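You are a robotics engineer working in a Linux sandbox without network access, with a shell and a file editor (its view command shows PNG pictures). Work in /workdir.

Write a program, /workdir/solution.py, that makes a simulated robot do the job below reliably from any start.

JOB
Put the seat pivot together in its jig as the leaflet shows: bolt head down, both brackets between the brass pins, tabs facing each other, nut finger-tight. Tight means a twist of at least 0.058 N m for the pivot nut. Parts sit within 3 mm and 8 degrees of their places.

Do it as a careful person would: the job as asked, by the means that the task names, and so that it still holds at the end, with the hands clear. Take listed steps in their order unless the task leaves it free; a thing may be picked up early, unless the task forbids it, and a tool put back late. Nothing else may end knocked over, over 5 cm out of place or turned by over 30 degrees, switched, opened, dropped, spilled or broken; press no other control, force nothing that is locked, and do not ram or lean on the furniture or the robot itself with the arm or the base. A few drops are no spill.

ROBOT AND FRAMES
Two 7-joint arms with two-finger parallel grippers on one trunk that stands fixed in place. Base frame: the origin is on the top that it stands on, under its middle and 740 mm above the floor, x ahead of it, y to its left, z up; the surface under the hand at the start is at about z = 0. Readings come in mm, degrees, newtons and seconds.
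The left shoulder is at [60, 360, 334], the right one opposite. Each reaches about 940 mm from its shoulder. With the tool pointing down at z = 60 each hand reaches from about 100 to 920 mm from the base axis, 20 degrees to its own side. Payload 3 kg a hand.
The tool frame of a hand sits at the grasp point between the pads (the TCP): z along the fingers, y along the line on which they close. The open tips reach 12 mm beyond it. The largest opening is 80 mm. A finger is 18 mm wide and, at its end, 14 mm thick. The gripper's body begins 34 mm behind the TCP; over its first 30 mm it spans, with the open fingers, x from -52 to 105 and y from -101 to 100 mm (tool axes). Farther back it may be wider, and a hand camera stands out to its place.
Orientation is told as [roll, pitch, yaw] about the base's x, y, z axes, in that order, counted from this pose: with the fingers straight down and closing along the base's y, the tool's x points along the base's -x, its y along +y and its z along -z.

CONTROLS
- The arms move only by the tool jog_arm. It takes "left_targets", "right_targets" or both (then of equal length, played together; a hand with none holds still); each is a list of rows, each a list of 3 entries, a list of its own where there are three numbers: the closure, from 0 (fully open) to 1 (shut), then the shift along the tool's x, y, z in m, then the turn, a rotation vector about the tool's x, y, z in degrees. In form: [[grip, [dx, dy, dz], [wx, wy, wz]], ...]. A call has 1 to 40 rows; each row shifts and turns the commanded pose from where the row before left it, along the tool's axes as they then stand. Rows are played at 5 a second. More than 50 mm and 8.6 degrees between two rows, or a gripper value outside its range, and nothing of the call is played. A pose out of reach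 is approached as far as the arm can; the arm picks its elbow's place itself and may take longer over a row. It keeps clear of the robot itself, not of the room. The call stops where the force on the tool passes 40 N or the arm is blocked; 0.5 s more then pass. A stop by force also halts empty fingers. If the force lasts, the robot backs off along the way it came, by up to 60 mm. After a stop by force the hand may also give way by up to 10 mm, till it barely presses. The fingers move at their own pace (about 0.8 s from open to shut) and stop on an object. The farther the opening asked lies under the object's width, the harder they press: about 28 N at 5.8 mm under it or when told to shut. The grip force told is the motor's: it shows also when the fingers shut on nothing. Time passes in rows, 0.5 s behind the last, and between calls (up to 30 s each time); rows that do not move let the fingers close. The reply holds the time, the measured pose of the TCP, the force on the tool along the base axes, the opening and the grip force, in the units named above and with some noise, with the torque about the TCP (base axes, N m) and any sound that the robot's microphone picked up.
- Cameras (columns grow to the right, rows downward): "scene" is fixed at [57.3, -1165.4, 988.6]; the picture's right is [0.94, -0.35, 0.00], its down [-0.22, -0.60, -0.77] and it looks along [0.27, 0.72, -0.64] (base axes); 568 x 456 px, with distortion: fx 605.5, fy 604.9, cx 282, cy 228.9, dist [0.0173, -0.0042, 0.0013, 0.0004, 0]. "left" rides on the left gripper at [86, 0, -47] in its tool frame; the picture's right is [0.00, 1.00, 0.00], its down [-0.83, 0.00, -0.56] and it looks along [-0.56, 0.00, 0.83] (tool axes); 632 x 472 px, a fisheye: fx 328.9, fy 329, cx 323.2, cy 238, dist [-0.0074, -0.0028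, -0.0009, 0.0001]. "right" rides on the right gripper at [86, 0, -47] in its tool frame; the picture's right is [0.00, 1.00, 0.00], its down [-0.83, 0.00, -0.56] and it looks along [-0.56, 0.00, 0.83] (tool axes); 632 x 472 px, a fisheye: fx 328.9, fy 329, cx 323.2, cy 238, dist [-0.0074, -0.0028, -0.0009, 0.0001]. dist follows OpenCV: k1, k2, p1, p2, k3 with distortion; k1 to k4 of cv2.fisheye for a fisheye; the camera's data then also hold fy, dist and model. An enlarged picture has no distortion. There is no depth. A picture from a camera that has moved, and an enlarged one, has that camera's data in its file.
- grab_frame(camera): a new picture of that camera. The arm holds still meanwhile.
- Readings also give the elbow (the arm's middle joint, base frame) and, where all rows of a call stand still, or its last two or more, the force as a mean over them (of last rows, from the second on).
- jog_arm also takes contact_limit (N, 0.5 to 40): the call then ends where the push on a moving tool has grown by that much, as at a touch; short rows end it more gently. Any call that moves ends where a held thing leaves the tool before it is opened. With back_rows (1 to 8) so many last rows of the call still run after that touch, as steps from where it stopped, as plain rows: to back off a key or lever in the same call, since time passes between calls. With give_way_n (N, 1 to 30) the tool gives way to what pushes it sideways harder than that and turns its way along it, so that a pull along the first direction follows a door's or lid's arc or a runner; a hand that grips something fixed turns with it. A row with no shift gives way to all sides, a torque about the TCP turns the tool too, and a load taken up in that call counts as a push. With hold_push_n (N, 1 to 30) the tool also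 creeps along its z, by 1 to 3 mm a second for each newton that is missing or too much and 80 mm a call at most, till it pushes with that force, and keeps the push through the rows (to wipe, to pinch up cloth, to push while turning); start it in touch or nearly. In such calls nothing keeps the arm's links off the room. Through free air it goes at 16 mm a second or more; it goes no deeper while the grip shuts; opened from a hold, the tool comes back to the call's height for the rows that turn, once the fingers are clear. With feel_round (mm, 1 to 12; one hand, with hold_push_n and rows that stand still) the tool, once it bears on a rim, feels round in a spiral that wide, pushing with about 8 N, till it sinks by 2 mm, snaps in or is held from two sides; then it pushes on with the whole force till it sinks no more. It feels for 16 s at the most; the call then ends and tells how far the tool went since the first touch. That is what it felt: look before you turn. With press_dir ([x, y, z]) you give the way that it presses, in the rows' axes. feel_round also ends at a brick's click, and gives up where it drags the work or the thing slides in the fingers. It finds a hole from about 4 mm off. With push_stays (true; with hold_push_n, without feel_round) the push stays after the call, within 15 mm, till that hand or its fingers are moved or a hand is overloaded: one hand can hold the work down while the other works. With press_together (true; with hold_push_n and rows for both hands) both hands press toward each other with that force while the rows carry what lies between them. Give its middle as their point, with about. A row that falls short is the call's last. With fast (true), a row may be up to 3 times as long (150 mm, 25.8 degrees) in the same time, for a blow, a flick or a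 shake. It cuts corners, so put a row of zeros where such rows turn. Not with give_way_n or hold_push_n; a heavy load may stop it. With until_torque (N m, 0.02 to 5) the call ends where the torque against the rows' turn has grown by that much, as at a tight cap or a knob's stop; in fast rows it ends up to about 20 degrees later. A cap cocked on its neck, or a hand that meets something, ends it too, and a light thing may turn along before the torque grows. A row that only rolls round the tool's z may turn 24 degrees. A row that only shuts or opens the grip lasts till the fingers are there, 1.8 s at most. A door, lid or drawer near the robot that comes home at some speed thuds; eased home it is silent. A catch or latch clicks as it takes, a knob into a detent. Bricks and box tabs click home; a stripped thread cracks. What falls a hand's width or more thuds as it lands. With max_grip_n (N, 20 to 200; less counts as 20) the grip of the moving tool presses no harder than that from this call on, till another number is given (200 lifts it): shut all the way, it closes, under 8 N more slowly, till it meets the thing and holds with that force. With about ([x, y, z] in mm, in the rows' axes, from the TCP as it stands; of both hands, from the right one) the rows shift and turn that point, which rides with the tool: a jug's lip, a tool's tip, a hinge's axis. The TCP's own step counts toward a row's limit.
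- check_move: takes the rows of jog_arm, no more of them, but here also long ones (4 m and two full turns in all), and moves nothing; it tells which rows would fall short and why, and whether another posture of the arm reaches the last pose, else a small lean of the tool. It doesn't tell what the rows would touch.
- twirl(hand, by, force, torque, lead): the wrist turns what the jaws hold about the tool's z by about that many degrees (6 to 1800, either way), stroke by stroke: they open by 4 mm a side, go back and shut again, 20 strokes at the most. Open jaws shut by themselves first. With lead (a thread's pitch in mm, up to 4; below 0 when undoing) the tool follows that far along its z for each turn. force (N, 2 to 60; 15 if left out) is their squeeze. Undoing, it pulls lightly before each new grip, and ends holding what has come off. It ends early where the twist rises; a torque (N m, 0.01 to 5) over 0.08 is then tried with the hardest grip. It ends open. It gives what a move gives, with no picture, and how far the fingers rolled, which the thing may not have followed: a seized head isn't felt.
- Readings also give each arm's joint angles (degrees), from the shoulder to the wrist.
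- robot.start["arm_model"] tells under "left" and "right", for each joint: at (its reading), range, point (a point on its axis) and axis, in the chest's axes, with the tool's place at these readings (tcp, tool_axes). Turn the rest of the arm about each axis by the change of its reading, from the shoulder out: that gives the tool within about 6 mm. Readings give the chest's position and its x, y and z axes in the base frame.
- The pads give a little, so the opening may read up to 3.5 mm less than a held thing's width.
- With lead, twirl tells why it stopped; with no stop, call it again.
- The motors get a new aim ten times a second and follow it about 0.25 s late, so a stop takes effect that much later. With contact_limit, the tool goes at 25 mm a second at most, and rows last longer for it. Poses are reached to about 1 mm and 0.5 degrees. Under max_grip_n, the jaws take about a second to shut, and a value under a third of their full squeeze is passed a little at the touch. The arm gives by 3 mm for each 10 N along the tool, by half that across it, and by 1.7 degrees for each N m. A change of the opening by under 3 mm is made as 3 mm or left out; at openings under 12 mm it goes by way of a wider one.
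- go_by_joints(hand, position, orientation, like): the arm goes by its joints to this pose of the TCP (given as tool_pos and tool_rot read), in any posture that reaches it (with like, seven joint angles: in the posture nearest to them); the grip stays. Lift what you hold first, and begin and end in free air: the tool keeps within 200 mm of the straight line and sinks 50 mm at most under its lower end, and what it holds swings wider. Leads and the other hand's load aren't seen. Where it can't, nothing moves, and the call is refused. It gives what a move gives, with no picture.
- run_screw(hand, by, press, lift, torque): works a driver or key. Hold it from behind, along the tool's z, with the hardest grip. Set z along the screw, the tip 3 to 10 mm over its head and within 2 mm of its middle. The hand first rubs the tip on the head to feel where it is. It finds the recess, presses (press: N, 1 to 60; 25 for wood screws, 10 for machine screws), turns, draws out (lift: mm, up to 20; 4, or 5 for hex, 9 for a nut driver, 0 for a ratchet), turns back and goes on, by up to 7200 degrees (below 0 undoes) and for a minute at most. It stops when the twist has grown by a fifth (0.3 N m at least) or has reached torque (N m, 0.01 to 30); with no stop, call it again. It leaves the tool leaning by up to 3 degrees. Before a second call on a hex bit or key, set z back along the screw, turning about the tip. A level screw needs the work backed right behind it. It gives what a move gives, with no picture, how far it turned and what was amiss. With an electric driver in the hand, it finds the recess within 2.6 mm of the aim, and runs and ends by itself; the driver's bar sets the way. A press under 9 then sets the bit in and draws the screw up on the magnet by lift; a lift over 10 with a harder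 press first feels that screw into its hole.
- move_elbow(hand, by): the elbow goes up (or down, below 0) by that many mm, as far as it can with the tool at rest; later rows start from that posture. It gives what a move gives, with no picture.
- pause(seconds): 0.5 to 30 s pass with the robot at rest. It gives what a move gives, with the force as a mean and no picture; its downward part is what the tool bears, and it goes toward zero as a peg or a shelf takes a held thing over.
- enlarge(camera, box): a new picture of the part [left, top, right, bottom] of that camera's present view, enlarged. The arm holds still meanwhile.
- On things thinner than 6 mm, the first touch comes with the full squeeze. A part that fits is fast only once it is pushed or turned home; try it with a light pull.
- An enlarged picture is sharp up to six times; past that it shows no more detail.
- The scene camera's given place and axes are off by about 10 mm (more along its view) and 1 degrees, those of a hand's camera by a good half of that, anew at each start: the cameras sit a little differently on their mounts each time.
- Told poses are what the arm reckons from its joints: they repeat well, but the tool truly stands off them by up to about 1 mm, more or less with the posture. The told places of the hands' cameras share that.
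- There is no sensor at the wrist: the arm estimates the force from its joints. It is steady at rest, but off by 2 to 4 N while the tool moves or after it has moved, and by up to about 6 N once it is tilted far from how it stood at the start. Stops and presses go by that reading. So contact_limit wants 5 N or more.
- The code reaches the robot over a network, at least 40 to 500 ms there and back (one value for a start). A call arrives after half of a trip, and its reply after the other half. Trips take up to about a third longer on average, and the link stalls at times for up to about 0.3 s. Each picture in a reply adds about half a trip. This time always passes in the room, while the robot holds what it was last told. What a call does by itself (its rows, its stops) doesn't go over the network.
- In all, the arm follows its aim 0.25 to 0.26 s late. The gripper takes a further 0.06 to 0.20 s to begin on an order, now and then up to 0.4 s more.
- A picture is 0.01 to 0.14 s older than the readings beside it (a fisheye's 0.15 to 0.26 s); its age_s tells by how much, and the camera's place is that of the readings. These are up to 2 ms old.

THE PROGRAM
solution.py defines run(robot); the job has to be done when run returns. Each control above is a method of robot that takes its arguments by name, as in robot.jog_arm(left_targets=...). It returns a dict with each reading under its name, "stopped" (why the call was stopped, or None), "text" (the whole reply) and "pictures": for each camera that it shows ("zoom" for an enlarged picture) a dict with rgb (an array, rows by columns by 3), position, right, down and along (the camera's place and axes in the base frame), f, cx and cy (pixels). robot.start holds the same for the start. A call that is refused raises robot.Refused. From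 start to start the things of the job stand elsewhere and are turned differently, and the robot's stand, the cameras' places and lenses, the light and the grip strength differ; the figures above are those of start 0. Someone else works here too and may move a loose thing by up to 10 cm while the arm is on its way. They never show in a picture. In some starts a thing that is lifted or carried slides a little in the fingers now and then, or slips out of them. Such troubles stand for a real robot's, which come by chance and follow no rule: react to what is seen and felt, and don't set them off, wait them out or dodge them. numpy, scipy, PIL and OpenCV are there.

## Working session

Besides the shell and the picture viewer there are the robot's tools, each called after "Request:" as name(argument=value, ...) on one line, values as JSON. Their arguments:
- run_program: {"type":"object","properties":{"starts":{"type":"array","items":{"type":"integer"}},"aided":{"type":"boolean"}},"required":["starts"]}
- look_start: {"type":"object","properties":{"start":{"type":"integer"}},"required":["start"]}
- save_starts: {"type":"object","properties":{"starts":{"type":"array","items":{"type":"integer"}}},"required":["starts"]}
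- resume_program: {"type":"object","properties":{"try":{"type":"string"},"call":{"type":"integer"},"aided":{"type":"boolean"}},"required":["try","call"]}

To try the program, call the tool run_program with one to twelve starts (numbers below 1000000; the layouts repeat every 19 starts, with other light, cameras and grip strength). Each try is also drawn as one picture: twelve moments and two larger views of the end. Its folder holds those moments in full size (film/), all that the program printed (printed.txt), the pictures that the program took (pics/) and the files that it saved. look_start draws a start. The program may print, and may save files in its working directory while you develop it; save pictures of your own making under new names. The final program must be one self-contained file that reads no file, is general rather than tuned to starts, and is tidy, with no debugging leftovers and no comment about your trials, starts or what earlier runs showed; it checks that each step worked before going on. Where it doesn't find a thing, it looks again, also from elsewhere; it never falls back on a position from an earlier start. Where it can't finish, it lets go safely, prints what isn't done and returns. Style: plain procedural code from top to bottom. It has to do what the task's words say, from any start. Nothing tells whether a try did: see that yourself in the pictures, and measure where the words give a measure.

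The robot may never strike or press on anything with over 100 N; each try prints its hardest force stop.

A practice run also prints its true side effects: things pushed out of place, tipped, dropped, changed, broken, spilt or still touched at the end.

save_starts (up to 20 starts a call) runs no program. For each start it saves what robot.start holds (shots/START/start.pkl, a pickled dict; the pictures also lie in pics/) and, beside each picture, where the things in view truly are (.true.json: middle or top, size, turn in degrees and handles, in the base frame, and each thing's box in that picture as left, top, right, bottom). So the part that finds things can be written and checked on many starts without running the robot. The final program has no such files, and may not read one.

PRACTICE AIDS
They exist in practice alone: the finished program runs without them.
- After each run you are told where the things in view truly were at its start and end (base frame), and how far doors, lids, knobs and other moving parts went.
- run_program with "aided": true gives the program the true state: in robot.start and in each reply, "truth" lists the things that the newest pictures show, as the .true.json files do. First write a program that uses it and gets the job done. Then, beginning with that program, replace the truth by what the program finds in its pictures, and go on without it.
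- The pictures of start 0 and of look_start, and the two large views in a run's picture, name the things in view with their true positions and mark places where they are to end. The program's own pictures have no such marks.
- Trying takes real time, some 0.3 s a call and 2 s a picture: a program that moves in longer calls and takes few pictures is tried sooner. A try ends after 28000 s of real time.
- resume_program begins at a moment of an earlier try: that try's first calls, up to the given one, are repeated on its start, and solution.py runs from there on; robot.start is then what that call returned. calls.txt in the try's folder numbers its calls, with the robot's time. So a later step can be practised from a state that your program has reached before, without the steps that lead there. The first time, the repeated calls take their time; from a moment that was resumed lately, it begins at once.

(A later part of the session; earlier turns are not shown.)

```bash
cd /workdir; cat src/45_find.py
```

```text
# ---------------------------------------------------------------- finding the parts

ORDER = ["bolt", "lower bracket", "washer", "spacer", "tube", "spacer", "washer",
         "upper bracket", "nut"]
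RINGS = ("washer", "spacer", "tube")
SMALL = RINGS + ("nut",)
BRACKETS = ("lower bracket", "upper bracket")
BRACKET_MIDDLE = np.array([42.0, 24.0, 0.0])
ENDS_SWAPPED = (on_strip((LEG + BEND_END) / 2) @ turn(y=180)
                @ inverse(on_strip((LEG + BEND_END) / 2)))
FIXED = ("leaflet", "jig", "board", "rest")
YAWS = (0, 40, -40, 80, -80, 120, -120, 180)
ACROSS = np.array([90, -90, 130, -130, 55, -55, 180])


def fitted_solids(leave_out=None):
    return [solid for thing in state.things if thing.fitted and thing is not leave_out
            for solid in placed(thing.pose, SOLIDS[thing.kind])]


def level_at(x, y):
    """The height of what a small thing would rest on here."""
    levels = np.array([16.0, 10.0, 8.0])
    probes = np.c_[np.tile((x, y), (3, 1)), levels - 1]
    return levels[distance_to(solids_of("jig", "board", "rest"), probes) < 0].max(initial=0.0)


def resting_poses(kind, level, leaning):
    """Groups of the poses in which a small part may rest on this level, or lean on something."""
    tilts = {"nut": (0, 104, 180), "washer": (0,)}.get(kind, (0, 90))
    if leaning:
        tilts = range(15, 170 if kind == "nut" else 80, 15)
    groups = []
    for tilt in tilts:
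        yaws = range(0, 360, 15) if tilt % 180 else (0,)
        if tilt == 90:
            yaws = range(0, 360 if leaning else 180, 10)
        spins = range(0, 60, 30 if tilt % 180 else 12) if kind == "nut" else (0,)
        height = level - carry(turn(y=tilt), skin(SOLIDS[kind], 2))[:, 2].min()
        groups.append([shift(z=height) @ turn(z=yaw) @ turn(y=tilt) @ turn(z=spin)
                       for yaw in yaws for spin in spins])
    return groups


def is_lying(pose):
    return abs(pose[2, 2]) < 0.7


def heading_of(pose):
    """The yaw of a lying part's axis."""
    return np.degrees(np.arctan2(pose[1, 2], pose[0, 2]))


def borrowed(view, kind, pose):
    """The share of a part's edges that, in this view, run along edges of the fixed things."""
    def strokes(edges):
        pixels = pixels_of(view, edges[:, :3])
        return pixels, unit(pixels_of(view, edges[:, :3] + 0.1 * edges[:, 3:6]) - pixels)

    eye = camera_of(view)[:3, 3]
    known = np.vstack([moved_edges(thing.pose, EDGES[thing.kind])
                       for thing in state.things if thing.kind in FIXED or thing.fitted])
    own, own_ways = strokes(facing(moved_edges(pose, EDGES[kind]), eye))
    other, ways = strokes(facing(known, eye))
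    gaps = (own[:, None] - other) * np.linalg.norm(eye - pose[:3, 3]) / view.focal[0]
    along = np.abs((gaps * ways).sum(2)) < 5
    across = np.abs((gaps * ways[:, ::-1] * (1, -1)).sum(2)) < 1.2
    return (along & across & (np.abs(own_ways @ ways.T) > 0.98)).any(1).mean()


def redness(view, kind, pose):
    """How much redder than grey the picture is on the thing's surface."""
    pixels = pixels_of(view, carry(pose, 0.8 * skin(SOLIDS[kind], 4)))
    pixels = pixels[in_frame(view, pixels)].astype(int)
    if not len(pixels):
        return 0.0
    return np.percentile(tone_of(view, 1.0)[pixels[:, 1], pixels[:, 0]] @ (1, -0.5, -0.5), 65)


def sightings_at(views, point, reach, kinds=SMALL, count=1, leaning=False):
    """Which small parts fit the pictures about point: a list of (merit, kind, pose)."""
    eyes = [camera_of(view)[:3, 3] for view in views]
    cell = max(0.25 + 0.25 * len(views), 1.4 * np.linalg.norm(eyes[0] - point) / views[0].focal[0])
    blockers = near_to(solids_of(*FIXED) + fitted_solids(), np.array(eyes + [point]), 30)
    levels = {level_at(*point[:2] + step) for step in arc((0, 0), 12 if leaning else 4, 0, 270, 4)}
    slack = (2, 2, 2, 10, 10, 10) if leaning else (2, 2, 0.5, 0, 0, 6)
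    on_rib = np.linalg.norm(carry(inverse(the("board").pose), point)[:2] - RIBS, axis=1).min() < 20
    guesses, found = [], []
    for kind in kinds:
        for poses in [poses for level in levels for poses in resting_poses(kind, level, leaning)]:
            height = poses[0][2, 3] + (HEIGHT[kind] / 2 if len(poses) == 1 else 0)
            place = eyes[0] + (point - eyes[0]) * (height - eyes[0][2]) / (point[2] - eyes[0][2])
            guesses += [(kind, *guess) for guess in search(
                views, kind, [shift(*place[:2]) @ pose for pose in poses],
                reach + HEIGHT[kind] / 2, cell, count, shift(*place))]
    for kind, score, pose in guesses:
        support, pose = refine(views, kind, pose, slack, 1.5 * cell, blockers, shift(*pose[:3, 3]),
                               rounds=11 if leaning else 7)
        red = redness(views[0], kind, pose)
        wanted = {"tube": red - 0.5, "washer": red - 0.35}.get(kind, 0.25 - red)
        odd = (kind == "nut" and pose[2, 2] < -0.6 or leaning) + (on_rib != (kind == "washer"))
        merit = float(support + score + np.clip(2 * wanted, -0.5, 0) - 0.15 * odd)
        if merit > 0.4 and distance_to(blockers, carry(pose, skin(SOLIDS[kind], 6))).min() > -4:
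            found.append((merit - 0.7 * borrowed(views[0], kind, pose), kind, pose))
    return sorted(found, key=lambda sighting: -sighting[0])


def peaks(strength, least):
    return np.nonzero((strength == cv2.dilate(strength, np.ones((11, 11)))) & (strength > least))


def spots(view, middle, reach):
    """Places where a small part may lie, as (strength, point): edges run all ways there, or
    they are as red as the tube."""
    plane = shift(middle[0], middle[1], 12)
    plan, seen = plan_of(view, plane, reach, 1.0)
    pooled = [cv2.GaussianBlur(np.maximum(layer, 0) * seen, (0, 0), 6)
              for layer in edge_maps(plan, seen)]
    strength = np.sort(pooled, 0)[:7].mean(0)
    red = cv2.GaussianBlur(plan @ np.float32((1, -0.5, -0.5)) * seen, (0, 0), 6)
    strength += 0.05 * np.clip(red - 0.55, 0, 1)
    rows, columns = np.hstack([peaks(strength, 0.06), peaks(red, 0.65)])
    points = carry(plane, np.c_[columns - reach, rows - reach, 0 * rows])
    eye = camera_of(view)[:3, 3]
    clear = ~hidden(screens(), eye, points, -2.5)
    return list(zip(strength[rows, columns][clear], points[clear]))


def screens():
    """Known things that look like small parts, or hide them."""
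    solids = FIXTURES + ARM_FEET
    solids += solids_of("leaflet", "bolt", *BRACKETS) + fitted_solids()
    solids += placed(the("jig").pose, SOLIDS["jig"][2:] + [post(0, 0, 8, 10, 17)])
    solids += placed(the("rest").pose, SOLIDS["rest"][1:])
    return solids + placed(the("board").pose, SOLIDS["board"][1:2])


def tilted(pose, leans):
    """A bracket's pose, and the same leaning by each (direction, angle) about its middle."""
    middle = shift(*BRACKET_MIDDLE)
    return [pose] + [pose @ middle @ turn(z=way) @ turn(x=angle) @ turn(z=-way) @ inverse(middle)
                     for way, angle in leans]


def bracket_at(views, kind, pose, reach, spread):
    """The best fit of a bracket within reach of pose and spread degrees of its yaw."""
    middle = carry(pose, BRACKET_MIDDLE)
    cell = max(1.0, 2.5 * np.linalg.norm(camera_of(views[0])[:3, 3] - middle) / views[0].focal[0])
    leans = [(way, angle) for way in range(0, 360, 45) for angle in (17, 32)]
    level = turn(x=180 * (pose[2, 2] < 0)) @ shift(*-BRACKET_MIDDLE)
    poses = [leaning for yaw in yaw_of(pose) + np.arange(-spread, spread + 1, 4)
             for leaning in tilted(shift(*middle) @ turn(z=yaw) @ level, leans)]
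    blockers = solids_of("leaflet") + placed(the("rest").pose, SOLIDS["rest"][1::2])
    fits = [refine(views, kind, guess, (5, 5, 12, 10, 10, 5), 2 * cell, blockers,
                   shift(*carry(guess, BRACKET_MIDDLE)), rounds=14)
            for _, guess in [(0, pose)] + search(views[:1], kind, poses, reach, cell, 4)]
    return max(fits, key=lambda fit: fit[0])


def bracket_sightings(views):
    """Fits of the brackets in pictures from above: a list of (merit, kind, pose)."""
    leans = [(way, angle) for angle, first in ((22, 0), (36, 22)) for way in range(first, 360, 45)]
    outlines = []
    for view in views:
        plane = shift(view.target[0], view.target[1], 22)
        poses = [leaning for yaw in range(0, 360, 6) for leaning in
                 tilted(plane @ turn(z=yaw) @ shift(*-BRACKET_MIDDLE), leans)]
        outlines += [(score, view, pose) for score, pose in search(
            [view], "strip", poses, 200, 3.0, 40, plane, screens=solids_of("leaflet") + ARM_FEET)]
    found, tried = [], []
    for score, view, pose in sorted(outlines, key=lambda outline: -outline[0]):
        middle = carry(pose, BRACKET_MIDDLE)
        if sum(np.linalg.norm(middle - other) < 40 for other in tried) < 2 and len(tried) < 12:
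            tried.append(middle)
            for kind in BRACKETS:
                support, fit = bracket_at([view], kind, pose, 12, 8)
                found.append((support + score, kind, fit))
    return found


def lying_bolt(middle, heading):
    """The pose of a bolt that lies here, on a flat of its head and on what is under it."""
    along, slopes = np.linspace(-49, 49, 11), np.linspace(-0.3, 0.3, 121)
    line = shift(*middle[:2]) @ turn(z=heading)
    needed = [level_at(*carry(line, (x, 0, 0))[:2]) + (6.5 if x < -45 else 4) for x in along]
    heights = (needed - np.outer(slopes, along)).max(1)
    best = (heights - 4.5 * slopes).argmin()
    return (line @ shift(z=heights[best]) @ turn(y=90 - np.degrees(slopes[best]))
            @ turn(z=30) @ shift(z=50))


def lying_bolt_at(views, pose, reach, spread):
    """The best fit of a lying bolt within reach of pose and spread degrees of its line."""
    middle = middle_of("bolt", pose)
    headings = heading_of(pose) + np.arange(-spread, spread + 1, 1.5)
    poses = [lying_bolt(middle, heading + back) for heading in headings for back in (0, 180)]
    cell, fits = 1.5 * cell_for(views[0], middle), []
    for _, guess in [(0, pose)] + search(views[:1], "bolt", poses, reach, cell, 6):
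        for play, start, doubt in ((0.3, 2 * cell, 0), (0.3, cell, 0), (4, 2 * cell, 0.08)):
            middle, heading = middle_of("bolt", guess), heading_of(guess)
            guess = lying_bolt(middle, heading)
            support, guess = refine(views, "bolt", guess, (5, 5, play, 0, play, 3), start, rounds=9,
                                    about=shift(*middle_of("bolt", guess)) @ turn(z=heading))
            if carry(guess, [(0, 0, 0), (0, 0, -BOLT_LENGTH)])[:, 2].min() > 3:
                fits.append((support - doubt, guess))
    return max(fits + [(0, pose)], key=lambda fit: fit[0])


def grey_bars(view):
    """The places where the picture shows a grey bar as wide and long as the bolt, as
    (strength from 0 to 1, middle, heading)."""
    plane, cell, count = shift(*view.target[:2], 8), 1.6, 150
    plan, seen = plan_of(view, plane, count, cell, solids_of("leaflet") + ARM_FEET)
    plan, strengths = cv2.GaussianBlur(plan, (0, 0), 0.8), []
    grey = seen * np.clip(2 - np.ptp(plan, axis=2) / 0.17, 0, 1)
    for way in arc((0, 0), 1, 0, 177, 60):
        one, other = [plan - cv2.warpAffine(plan, np.c_[np.eye(2), side * way[::-1] * (-1, 1)],
                                            plan.shape[:2]) for side in (-4, 4)]
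        contrast = np.maximum(np.minimum(one, other), 0).max(2) ** 2
        line = cv2.line(np.zeros((65, 65), np.float32),
                        *(np.round(32 + end * way).astype(int).tolist() for end in (-31, 31)), 1)
        strengths.append(cv2.filter2D(grey * contrast / (contrast + 0.015), -1, line / line.sum()))
    strength, ways = np.max(strengths, 0), np.argmax(strengths, 0)
    rows, columns = peaks(strength, 0.35)
    bars = [(float(strength[y, x]), carry(plane, cell * np.array([x - count, y - count, 0])),
             3.0 * ways[y, x]) for y, x in zip(rows, columns)]
    return sorted(bars, key=lambda bar: -bar[0])[:5]


def standing_bolt_at(view, point):
    """The fit of a bolt that stands with its head about at point: (merit, pose)."""
    eye, level = camera_of(view)[:3, 3], level_at(*point[:2])
    head = eye + (point - eye) * (level + 4 - eye[2]) / (point[2] - eye[2])
    poses = [shift(*head[:2], level + BOLT_LENGTH) @ turn(z=yaw) for yaw in range(0, 60, 15)]
    score, pose = search([view], "bolt", poses, 8, 1.2, plane=shift(*head), screens=screens())[0]
    support, pose = refine([view], "bolt", pose, (2, 2, 1, 0, 0, 6), 2, solids_of("jig"))
    return support + score, pose


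def bolt_sightings(views):
    """Where the bolt may be, by pictures from above: a list of (merit, kind, pose)."""
    found = [(0.72, "bolt", the("board").pose @ shift(*CUP, 8 + BOLT_LENGTH))]
    for view in views:
        for _, point in spots(view, view.target, 230):
            merit, pose = standing_bolt_at(view, point)
            found.append((merit, "bolt", pose))
        for strength, middle, heading in grey_bars(view):
            support, pose = lying_bolt_at([view], lying_bolt(middle, heading), 22, 3)
            found.append((support + 0.6 * strength - borrowed(view, "bolt", pose), "bolt", pose))
    return found


def is_large(kind, pose):
    return kind in BRACKETS or kind == "bolt" and is_lying(pose)


def middle_of(kind, pose):
    if is_large(kind, pose):
        return carry(pose, BRACKET_MIDDLE if kind in BRACKETS else (0, 0, -50))
    return pose[:3, 3]


def loose(kind):
    return [thing for thing in state.things if thing.kind == kind and not thing.fitted]


def still_wanted(kind):
    return ORDER.count(kind) - sum(thing.kind == kind for thing in state.things)


def known_at(kind, pose, spacing):
    """The loose parts of about this size that are known to lie here."""
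    return [thing for thing in state.things if not thing.fitted and thing.kind not in FIXED
            and is_large(thing.kind, thing.pose) == is_large(kind, pose) and np.linalg.norm(
                (middle_of(thing.kind, thing.pose) - middle_of(kind, pose))[:2]) < spacing]


def doubt_about(kind, pose):
    """How much it counts against a sighting that close looks showed something else there."""
    return sum(0.25 if found is None else 0.6 * (found != kind) for place, found in state.visits
               if np.linalg.norm(place - middle_of(kind, pose)[:2]) < 8)


def adopt(sightings, spacing):
    """Note the likeliest of the sightings as parts, as many of each kind as are missing, and
    keep the others as leads."""
    leads = [(merit - doubt_about(kind, pose), kind, pose)
             for merit, kind, pose in sightings if merit > 0.5]
    for merit, kind, pose in sorted(leads, key=lambda lead: -lead[0]):
        if merit > 0.7 and still_wanted(kind) > 0 and not known_at(kind, pose, spacing):
            add_thing(kind, pose)
    state.leads += leads


def note_missing(views):
    """Look in pictures from above for the parts whose places are not known."""
    if still_wanted("bolt") > 0:
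        adopt(bolt_sightings(views), 20)
    if any(still_wanted(kind) > 0 for kind in BRACKETS):
        adopt(bracket_sightings(views), 40)
    kinds = [kind for kind in SMALL if still_wanted(kind) > 0]
    small = [(camera_of(view)[:3, 3], sighting) for view in views if kinds
             for _, point in spots(view, view.target, 230)
             for sighting in sightings_at([view], point, 5, kinds)]
    adopt([sighting for _, sighting in small if sighting[1] == "tube"], 16)
    adopt([(merit, kind, pose) for eye, (merit, kind, pose) in small if kind != "tube"
           and not hidden(solids_of("tube"), eye, pose[None, :3, 3], -2)[0]], 16)


def note_parts(views):
    """Replace what is known of the loose parts by what these pictures from above show."""
    state.things = [thing for thing in state.things
                    if thing.fitted or thing.kind in FIXED + ("bolt",)]
    state.leads = []
    note_missing(views)


def look_around(point):
    """Look for a part that has left its place, round that place."""
    point = point * (1, 1, 0)
    hand = go_to_look(hands_for(point), point, 400, 8, YAWS)[0]
    view = close_up(hand, point, 170)
    note_missing([view])
    note("around", view=view, items=[(thing.kind, thing.pose) for thing in state.things if thing.kind in ORDER])


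def take_stock(offset):
    """Look the whole table over for the loose parts."""
    views = []
    for hand, y in STATIONS:
        try:
            go_to_station(hand, 330 + offset, y + offset)
        except Setback as setback:
            print("Leaving out a view of the table:", setback)
            continue
        views += [close_up(hand, np.array([x, y + offset, 0.0]), 170) for x in (210, 480)]
    note_parts(views)


def hands_for(point):
    """The hands, the better one for this place first: the nearer, unless it is cramped there."""
    reach = {hand: np.linalg.norm((point - shoulder_of(hand))[:2]) for hand in HANDS}
    return sorted(HANDS, key=lambda hand: max(reach[hand], 6 * (400 - reach[hand])))


def sides_of(point):
    """The yaws to look at point from, with others first after each look that showed nothing."""
    misses = sum(found is None and np.linalg.norm(place - point[:2]) < 8
                 for place, found in state.visits)
    return np.roll(YAWS, -3 * misses)


def inspect_large(kind, pose, here):
    """Measure a bracket or the lying bolt from two sides. Returns (kind, pose), or None."""
    middle = middle_of(kind, pose)
    hand, yaw = go_to_look(hands_for(middle), middle, 220, 22, sides_of(middle), here)
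    views = [close_up(hand, middle, 80)]
    if kind == "bolt":
        first = lying_bolt_at(views, pose, 15, 9)[1]
    else:
        first = bracket_at(views, kind, pose, 15, 12)[1]
    hand = go_to_look([hand, OTHER[hand]], middle, 220, 32, yaw + ACROSS, here, 8)[0]
    views.append(close_up(hand, middle, 80))
    if kind == "bolt":
        fits = [(*lying_bolt_at(views, first, 8, 3), kind)]
    else:
        fits = [(*bracket_at(views, each, guess, 6, 4), each)
                for guess in (first, first @ ENDS_SWAPPED) for each in BRACKETS]
    support, pose, kind = max(fits, key=lambda fit: fit[0])
    sunk = max(0, -carry(pose, skin(SOLIDS[kind], 3))[:, 2].min())
    pose = shift(z=min(sunk, 3)) @ pose
    note(kind, [round(fit[0], 2) for fit in fits], pose[:3, 3], tilt_of(pose), view=views[1], items=[(kind, pose)])
    return (kind, pose) if support > 0.42 else None


def inspect_bolt(kind, pose, here):
    """Measure the standing bolt, from a second side if in doubt. Returns (kind, pose), or None."""
    tip = pose[:3, 3]
    yaws = sides_of(tip)
    for _ in range(2):
        hand, yaw = go_to_look(hands_for(tip), tip, 185, 22, yaws, here)
        view = close_up(hand, tip - 8 * UP, 28)
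        support, found = bolt_at(view, pose, 8, solids_of("board", "jig"))
        note("bolt", support, found[:3, 3], view=view, items=[(kind, found)])
        if not 0.2 < support < 0.45:
            break
        yaws = yaw + ACROSS
    return (kind, found) if support > 0.38 else None


def small_part_at(views, point, reach):
    """The small part that best fits close views of point, as (merit, kind, pose)."""
    sightings = sightings_at(views, point, reach, count=2) + [(0, "spacer", shift(*point))]
    if sightings[0][0] < 0.9:
        sightings += sightings_at(views, point, reach, leaning=True)
    merit, kind, pose = max(sightings, key=lambda sighting: sighting[0])
    note("small", len(views), [(round(m, 2), k, round(tilt_of(p))) for m, k, p in sorted(sightings, key=lambda s: -s[0])[:3]], pose[:3, 3], view=views[-1], items=[(kind, pose)])
    return merit, kind, pose


def inspect_small(kind, pose, here):
    """Tell which small part is here, by a second view unless it plainly stands upright.

    Returns (kind, pose), or None.
    """
    middle, radius = pose[:3, 3], 24 + HEIGHT[kind] / 2
    hand, yaw = go_to_look(hands_for(middle), middle, 185, 22, sides_of(middle), here)
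    views = [close_up(hand, middle, radius)]
    merit, kind, pose = small_part_at(views, middle, 10)
    if merit > 0.4 and (merit < (0.95 if kind == "washer" else 1.02) or tilt_of(pose) > 5):
        yaws = wrap((heading_of(pose) if is_lying(pose) else yaw + 90)
                    + np.array([0, 180, 30, -30, 210, 150, 60, -60]))
        hand = go_to_look([hand, OTHER[hand]], middle, 185, 38, yaws, here, 8)[0]
        views.append(close_up(hand, pose[:3, 3], radius))
        merit, kind, pose = small_part_at(views, pose[:3, 3], 7)
    return (kind, pose) if merit > 0.68 else None


def inspect(kind, pose):
    """Look closely at a place where a part may lie. Returns the part that is there, if any."""
    middle, here = middle_of(kind, pose)[:2], known_at(kind, pose, 14)
    if is_large(kind, pose):
        found = inspect_large(kind, pose, here)
    elif kind in SMALL:
        found = inspect_small(kind, pose, here)
    else:
        found = inspect_bolt(kind, pose, here)
    for thing in here:
        forget(thing)
    state.leads = [lead for lead in state.leads
                   if np.linalg.norm(middle_of(*lead[1:])[:2] - middle) > 10]
    if found is None:
        state.visits.append((middle, None))
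        return None
    state.visits.append((middle_of(*found)[:2], found[0]))
    for thing in known_at(*found, 8):
        forget(thing)
    return add_thing(*found)


def facing_plane(view, point):
    """The plane through point that lies square to the camera's line of sight."""
    sight = unit(camera_of(view)[:3, 3] - point)
    side = unit(np.cross(sight, camera_of(view)[:3, 1]))
    plane = shift(*point)
    plane[:3, :3] = np.c_[side, np.cross(sight, side), sight]
    return plane


def bolt_at(view, pose, reach, blockers=()):
    """The fit of the upright bolt's end near pose."""
    return match(view, "bolt", [pose], pose, reach, (2, 2, 0.4, 0, 0, 0), blockers)


def locate(kind):
    """The next loose part of this kind, seen from nearby."""
    for offset in (0, 45, -45, None):
        tried = []
        while len(tried) < 5:
            leads = sorted((lead for lead in state.leads if lead[1] == kind),
                           key=lambda lead: -lead[0])
            poses = [thing.pose for thing in loose(kind)] + [lead[2] for lead in leads]
            poses = [pose for pose in poses if not any(pose is other for other in tried)]
            if not poses:
                break
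            tried.append(poses[0])
            check_time()
            try:
                thing = inspect(kind, poses[0])
                if thing is None and len(tried) == 1:
                    look_around(middle_of(kind, poses[0]))
            except Setback as setback:
                print("Could not look at a %s: %s" % (kind, setback))
                continue
            if thing is not None and thing.kind == kind:
                return thing
        if offset is not None:
            print("Looking for the %s again" % kind)
            take_stock(offset)
    raise Setback("the %s was not found" % kind)
```

```bash
cd /workdir; cat src/50_grasp.py; stat -c '%x %z %n' runs/054_start110/film.png runs/054_start121/film.png runs/053_start102/film.png
```

```text
# ---------------------------------------------------------------- choosing a grasp
#
# A hold is (drawback, pose of the tool in the part's frame, width between the fingers).

TABLE = [block((-300, -1200, -50), (1200, 1200, 0))]
HOVER = 20.0
SPARES = (8.0, 4.5)
ASIDE = 20.0


def holds_about(drawback, frame, width, leans, depths, offsets=(0,)):
    """Holds from above the frame: the tool leans, and stands back and aside by so much."""
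    return [(drawback + abs(lean) / 25 + 0.5 * rank + abs(offset) / 5,
             frame @ pointing_down((0, 0, 0), 0, lean) @ shift(offset, 0, -depth), width)
            for lean in leans for rank, depth in enumerate(depths) for offset in offsets]


def bracket_holds(kind):
    """Holds across the edges of a bracket's strip and of its tab."""
    holds, tab_up = [], kind == "lower bracket"
    for way in (turn(), turn(z=180)):
        for length in np.r_[0:BEND_END + SECOND_LEG:6]:
            curved = np.clip(min(length - LEG + 9, BEND_END + 9 - length), 0, 9)
            bulge = curved ** 2 / 24
            drawback = 0.3 + 0.2 * bulge + 1.0 * (0 < curved < 9) + 1.5 * (length < 15)
            for roll in (0, 10, -10, 20, -20):
                sink = STRIP * np.sin(np.radians(abs(roll)))
                holds += holds_about(drawback + abs(roll) / 8,
                                     on_strip(length) @ shift(y=bulge / 2) @ turn(x=roll) @ way,
                                     2 * STRIP + bulge, (0, 15, -15, -30, -45),
                                     np.array([4, 7, 9.5, 11]) - sink)
        for length, drawback in ((11, 0.2), (17, 0.2), (22, 0.9)):
            for roll in (0, 10, -10):
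                frame = on_strip(BEND_END + SECOND_LEG) @ turn(x=roll) @ way
                frame[:3, 3] = carry(tab_frame(1 if tab_up else -1), (length, 0, 0))
                holds += holds_about(drawback + abs(roll) / 8, frame, 2 * STRIP,
                                     (0, 8, 16, -8, -16, -30, -45),
                                     (0, 4) if tab_up else (0, 4, 8, 12), (0, 3, -3))
    return holds


def tight_holds(kind):
    """Holds that free a small part which lies hard against something: by its end faces, or
    across it with no more than a corner of each pad."""
    radius, height = RADIUS[kind], HEIGHT[kind]
    axis = np.outer(np.linspace(-0.5, 0.5, 25) * height, UP)
    holds = holds_about(2, turn(x=90), height, (0,), radius + np.array([-3, 0, 3, 5.5, 7.5]),
                        (0, 4, -4, 8, -8))
    for yaw in (0, 20, -20) if kind == "nut" else (0,):
        for drawback, hold, width in holds_about(
                3, turn(z=yaw), 14.5 if kind == "nut" else 2 * radius, range(-130, 50, 10),
                (5, 7.5, 9.5, 11.2, 13), (0, 3, -3, 6, -6, 9, -9)):
            on_pads = (np.abs(carry(inverse(hold), axis) - (0, 0, 1)) < (8.2, 1, 10.8)).all(1)
            if on_pads.mean() * height > 2.2:
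                holds.append((drawback + 2 * (1 - on_pads.mean()), hold, width))
    return holds


@cache
def holds_on(kind, for_jig):
    """The ways to hold a part, the best first; more of them if it is only to be moved."""
    if kind == "bolt":
        holds = holds_about(0, shift(z=-16), 8.0, (0, -20, -45), (0,))
        for along in (42, 30, 18, 54, 8, 68, 82):
            for lean in (85, 76, 92, 65, 110, 125):
                frame = shift(z=-along) @ turn(y=lean)
                underside = carry(frame @ turn(y=180), hand_skin(16, 2))[:, 2].min()
                may_stand = lean < 95 and underside > 1 - BOLT_LENGTH
                drawback = abs(along - 42) / 25 + abs(lean - 82) / 20 + 3 * (not may_stand)
                holds += holds_about(drawback, frame, 8.0, (0,), (6, 8, 9.5, 11))
    elif kind == "nut" and for_jig:
        holds = holds_about(0, shift(z=1), 13.0, (0,), (9.2,), (0, 3, -3))
    elif kind == "nut":
        holds = holds_about(0, np.eye(4), 14.5, (0, 22, -45, -60, -75, -90),
                            (6, 8.5, 10.5, 12.5), (0, 4, -4))
    elif kind in BRACKETS:
        holds = bracket_holds(kind)
        if not for_jig:
            mirrored = bracket_holds(BRACKETS[kind == BRACKETS[0]])
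            holds += [(drawback, np.diag([1, 1, -1, 1]) @ hold @ np.diag([1, -1, 1, 1]), width)
                      for drawback, hold, width in mirrored]
    elif kind == "tube":
        holds = holds_about(0, shift(z=17), 22.0, (0, 15, -15, -30, -45), (0, 4))
        holds += holds_about(0, shift(z=10), 22.0, (-70, -80, -88), (3, 6, 8.5), (0, 7, -7))
    else:
        depths = (4, 7, 9.5, 11.2) if kind == "washer" else (7.9, 9.5, 11.5, 13.5)
        width = 2 * RADIUS[kind]
        holds = holds_about(0, np.eye(4), width, (0, 15, -15, 23, -30, -45), depths, (0, 4.5, -4.5))
        holds += holds_about(2, np.eye(4), width, (23,), depths[-1:], (6,))
        holds += holds_about(0, np.eye(4), width, (-70, -80), (5, 7, 9), (0, 4, -4, 7, -7))
    if kind in SMALL and not for_jig:
        holds += tight_holds(kind)
    return sorted(holds, key=lambda hold: hold[0])


def right_side_up(kind, pose):
    return kind in RINGS or pose[2, 2] > 0.6


def look_alikes(kind, pose):
    """The poses in which the part would look the same as at pose."""
    if kind in BRACKETS:
        return [pose]
    if kind == "nut" and right_side_up(kind, pose):
        return [pose @ turn(z=yaw) for yaw in range(30, 390, 60)]
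    if tilt_of(pose) > 5:
        pose = pose @ turn(z=-np.degrees(np.arctan2(pose[2, 0], pose[2, 1])) + 90)
    flips = (0,) if kind == "bolt" else (0, 180)
    return [pose @ turn(x=flip) @ turn(z=yaw) for flip in flips for yaw in range(0, 360, 15)]


def seat_at(step):
    """Where the part of this step of the leaflet belongs."""
    if step == 0:
        return the("jig").pose @ shift(z=POCKET_FLOOR + BOLT_LENGTH)
    below = sum(HEIGHT[kind] for kind in ORDER[1:step])
    return the("jig").pose @ shift(z=PLATE_TOP + below + HEIGHT[ORDER[step]] / 2)


def seat_of(kind):
    """Where the bolt, or else the next part, belongs."""
    return seat_at(ORDER.index(kind, 0 if kind == "bolt" else steps_done()))


def steps_done():
    return sum(thing.fitted for thing in state.things)


def entry_height(kind):
    """How far above its seat the part is when it first meets the pocket or the bolt."""
    if kind == "bolt":
        return PLATE_TOP - POCKET_FLOOR
    return POCKET_FLOOR + BOLT_LENGTH - seat_of(kind)[2, 3] + HEIGHT[kind] / 2


@cache
def hand_skin(opening, margin):
    """Points on the fingers, and on the hand's body grown by margin."""
    body = [(frame, half + margin, radius + margin) for frame, half, radius in HAND_BODY]
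    return np.vstack([skin(fingers(opening), 3.5), skin(body, 6.5)])


def backed_off(tool, distance):
    """The tool drawn back along the steepest line that keeps between the fingers."""
    way = unit(UP - tool[:3, 1] * tool[2, 1])
    return shift(*distance * way) @ tool


def ways_to_take(thing, hold, opening, solids):
    """A list of (drawback, poses from above the part to lifted), for one hold."""
    points, outline = hand_skin(opening, 2), skin(HAND_BODY, 25)
    itself = placed(thing.pose, SOLIDS[thing.kind])
    ways = []
    for pose in look_alikes(thing.kind, thing.pose):
        tool = pose @ hold
        lean = 180 - tilt_of(tool)
        if lean > 55:
            continue
        to_feet = min(gap_to_feet(carry(tool, outline), 54, 91).min(),
                      gap_to_feet(tool[:3, 3], 15, 126))
        if to_feet < 8 or any(hand_room(points[::n], [tool], solids, 2) < 1 for n in (12, 1)):
            continue
        room = hand_room(points, [backed_off(tool, d) for d in (6, 14, 26, 45)], solids, 8)
        if room > 1.2 and hand_room(points, [backed_off(tool, d) for d in (0, 12, 25)], itself) > 1:
            ways.append((2.5 * max(0, 1 - room / 7) + max(0, 8 - to_feet / 2) + (lean / 40) ** 2,
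                         [backed_off(tool, 50), tool, shift(z=45) @ tool]))
    return sorted(ways, key=lambda way: way[0])


def surroundings(thing):
    return near_to(obstacles([thing]) + TABLE, thing.pose[:3, 3], 280)


def ways_to_put(kind, hold, width, margin, seats=None):
    """A list of (drawback, poses from above the jig to where the part is let go)."""
    seat, entry = seat_of(kind), entry_height(kind)
    points, solids = hand_skin(width + 8, margin), obstacles() + TABLE
    drops = {"washer": entry - 12, "spacer": entry - 12, "tube": 30, "lower bracket": 40}
    may_drop = max(0, drops.get(kind, 0))
    ways = []
    for pose in seats or look_alikes(kind, seat):
        tool = pose @ hold
        if tilt_of(tool) < 95:
            continue
        heights = np.r_[np.arange(entry + HOVER, 0, -5), 0]
        ends = np.array([carry(shift(z=z) @ tool, points) for z in heights[[0, -1]]])
        near = near_to(solids, ends, 12)
        drop, least = np.inf, 10.0
        for z in heights:
            room = hand_room(points, [shift(z=z) @ tool], near, 12)
            if room + 1.5 * (z < 3) < 1 + margin / 2:
                break
            drop, least = z, min(least, room + 10 * (z < may_drop + 9))
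        if drop > may_drop:
            continue
        hover = shift(z=heights[0]) @ tool
        target = carry(seat, (0, 0, entry - (BOLT_LENGTH if kind == "bolt" else HEIGHT[kind] / 2)))
        hides = obstruction(carry(hover, CAMERA_PLACE), target, solids_of("jig")) > 0
        drawback = drop / (12 if kind in BRACKETS else 100) + 2 * hides + 2 - least / 5
        ways.append((drawback, [hover, shift(z=drop) @ tool]))
    return sorted(ways, key=lambda way: way[0])


def easiest(hand, ways, bound=np.inf):
    """The way that has the least drawback for this arm: (drawback, poses)."""
    best = (np.inf, None)
    ranked = sorted((drawback + np.linalg.norm(twist_of(inverse(turn(y=180)) @ poses[0])) / 400, i)
                    for i, (drawback, poses) in enumerate(ways))
    for drawback, i in ranked:
        if drawback + 1.0 > min(best[0], bound):
            break
        cost = drawback + best_posture(hand, ways[i][1])[0]
        if cost < best[0]:
            best = (cost, ways[i][1])
    return best


def may_fall(kind):
    """From how high above the table a part may be let go."""
    return 12.0 if kind == "washer" else 4.0


def righting_leans(kind, hold, width):
    """The leans of the tool at which a part so held can touch the table, as (the part's tilt,
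    lean), the most nearly upright first."""
    leans = np.arange(-92, 50, 3)
    ups = np.array([pointing_down((0, 0, 0), 0, lean)[2, :3] for lean in leans]).T
    lowest = (carry(inverse(hold), skin(SOLIDS[kind], 4)) @ ups).min(0)
    touches = lowest - (hand_skin(width + 8, 2) @ ups).min(0) < may_fall(kind) - 1.5
    tilts = np.degrees(np.arccos(np.clip(hold[2, :3] @ ups, -1, 1)))
    if kind in RINGS:
        tilts = np.minimum(tilts, 180 - tilts)
    return sorted(zip(tilts[touches], leans[touches])) + [(180, 0)]


def plan_grasp(thing, for_jig):
    """The best grasp: hand, poses, width and opening. It may have to suit the jig as well."""
    best, solids = SimpleNamespace(cost=np.inf), surroundings(thing)
    # Close to an arm's foot, a finger may have to sweep the part to the middle as they shut.
    may_sweep = thing.kind in SMALL and gap_to_feet(thing.pose[:3, 3], 0, 150) < 0
    approaches = [(2 * rank, spare, 0) for rank, spare in enumerate(SPARES)]
    approaches += [(1, 2 * ASIDE + SPARES[0], side * ASIDE) for side in (1, -1) if may_sweep]
    options = [(drawback + extra, hold, width, width + spare, aside)
               for drawback, hold, width in holds_on(thing.kind, for_jig)
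               for extra, spare, aside in approaches]
    for drawback, hold, width, opening, aside in sorted(options, key=lambda option: option[0]):
        if drawback + 1.5 > best.cost:
            break
        takes = ways_to_take(thing, hold @ shift(y=aside), opening, solids)
        if thing.kind != "bolt" and not right_side_up(thing.kind, thing.pose):
            tilts = [righting_leans(thing.kind, inverse(thing.pose) @ poses[1], width)[0][0]
                     for _, poses in takes]
            takes = [(cost + tilt / 6, poses) for (cost, poses), tilt in zip(takes, tilts)]
            takes.sort(key=lambda way: way[0])
        if not takes or drawback + takes[0][0] + 1.5 > best.cost:
            continue
        puts = ways_to_put(thing.kind, hold, width, 3) if for_jig else [(0, None)]
        if not puts:
            continue
        for hand, cost in zip(hands_for(thing.pose[:3, 3]), (drawback, drawback + 0.5)):
            take, poses = easiest(hand, takes, best.cost - cost - puts[0][0] - 0.5)
            cost += take
            if poses is not None and for_jig:
                cost += easiest(hand, puts, best.cost - cost)[0]
            if cost < best.cost:
                best = SimpleNamespace(cost=cost, hand=hand, poses=poses, width=width,
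                                       opening=opening)
    note("grasp cost", best.cost)
    return best if np.isfinite(best.cost) else None


def hemmed_in_later(thing):
    """Whether the growing stack would make this part much harder to grasp than it is now."""
    turn_comes = len(ORDER) - 1 - ORDER[::-1].index(thing.kind)
    stack = [solid for step in range(turn_comes)
             for solid in placed(seat_at(step), SOLIDS[ORDER[step]])]

    def least_drawback(solids):
        best = np.inf
        for drawback, hold, width in holds_on(thing.kind, True):
            if drawback < best:
                takes = ways_to_take(thing, hold, width + SPARES[0], solids)
                best = min([best] + [drawback + take[0] for take in takes])
        return best

    solids = surroundings(thing)
    return least_drawback(solids + stack) > least_drawback(solids) + 1.5


def ways_to_set_down(hand, tool):
    """A list of (drawback, poses) that set the held part on the open table, tool tilted so."""
    held = state.held[hand]
    middle = middle_of(held.kind, tool @ held.pose)
    lowest = carry(tool @ held.pose, skin(SOLIDS[held.kind], 3))[:, 2].min()
    lowest_of_hand = carry(tool, hand_skin(held.width + 8, 2))[:, 2].min() - 1
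    if lowest - lowest_of_hand > may_fall(held.kind):
        return []
    grid = np.array([(x, y, 5.0) for x in range(260, 501, 30) for y in range(-540, 361, 30)])
    wanted = 110 if held.kind in BRACKETS + ("bolt",) else 65
    gaps = np.minimum(distance_to(obstacles(), grid),
                      distance_to(solids_of("jig", "leaflet"), grid) - 45)
    costs = 8 * np.maximum(1 - gaps / wanted, 0) + np.linalg.norm(grid - middle, axis=1) / 300
    points, ways = hand_points(hand, 6), []
    for i in np.argsort(costs)[[0, 1, 2, 4, 7, 11, 16, 22]]:
        for yaw in range(0, 360, 45):
            down = (shift(*grid[i, :2], -min(lowest, lowest_of_hand)) @ turn(z=yaw)
                    @ shift(*-middle[:2]) @ tool)
            poses = [shift(z=45) @ down, down, cleared(down, held.kind)]
            if hand_room(points, poses, obstacles()) > 12:
                ways.append((costs[i], poses))
    return ways


def cleared(tool, kind):
    """Where the tool goes once it has let go of a part that it has set down."""
    if kind in SMALL:
        return backed_off(tool, 45)
    return shift(z=15) @ tool @ shift(z=-45 if kind == "bolt" else -90)


def plan_to_set_down(hand):
    """The poses that set the held part down: as it lay, or as nearly right side up as may be."""
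    held = state.held[hand]
    as_it_lay = held.taken_from @ inverse(held.pose)
    if held.kind == "bolt" and not is_lying(held.taken_from):
        return [shift(z=45) @ as_it_lay, as_it_lay, shift(z=45) @ as_it_lay]
    tools = [as_it_lay, held.taken_at]
    if held.kind == "bolt":
        tools.insert(0, shift(*held.taken_from[:3, 3]) @ inverse(held.pose))
    else:
        rank = int(right_side_up(held.kind, held.taken_from))
        tools[rank:rank] = [pointing_down(held.taken_at[:3, 3], 0, lean) for _, lean in
                            righting_leans(held.kind, inverse(held.pose), held.width)[:8:2]]
    for tool in tools:
        poses = easiest(hand, ways_to_set_down(hand, tool))[1]
        if poses is not None:
            return poses
    raise Setback("there is no place to set the %s down" % held.kind)


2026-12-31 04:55:47.296987302 +0000 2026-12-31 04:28:48.229060012 +0000 runs/054_start110/film.png
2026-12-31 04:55:46.812987324 +0000 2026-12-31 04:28:12.737061606 +0000 runs/054_start121/film.png
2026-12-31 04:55:47.156987308 +0000 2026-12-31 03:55:57.989148494 +0000 runs/053_start102/film.png
```

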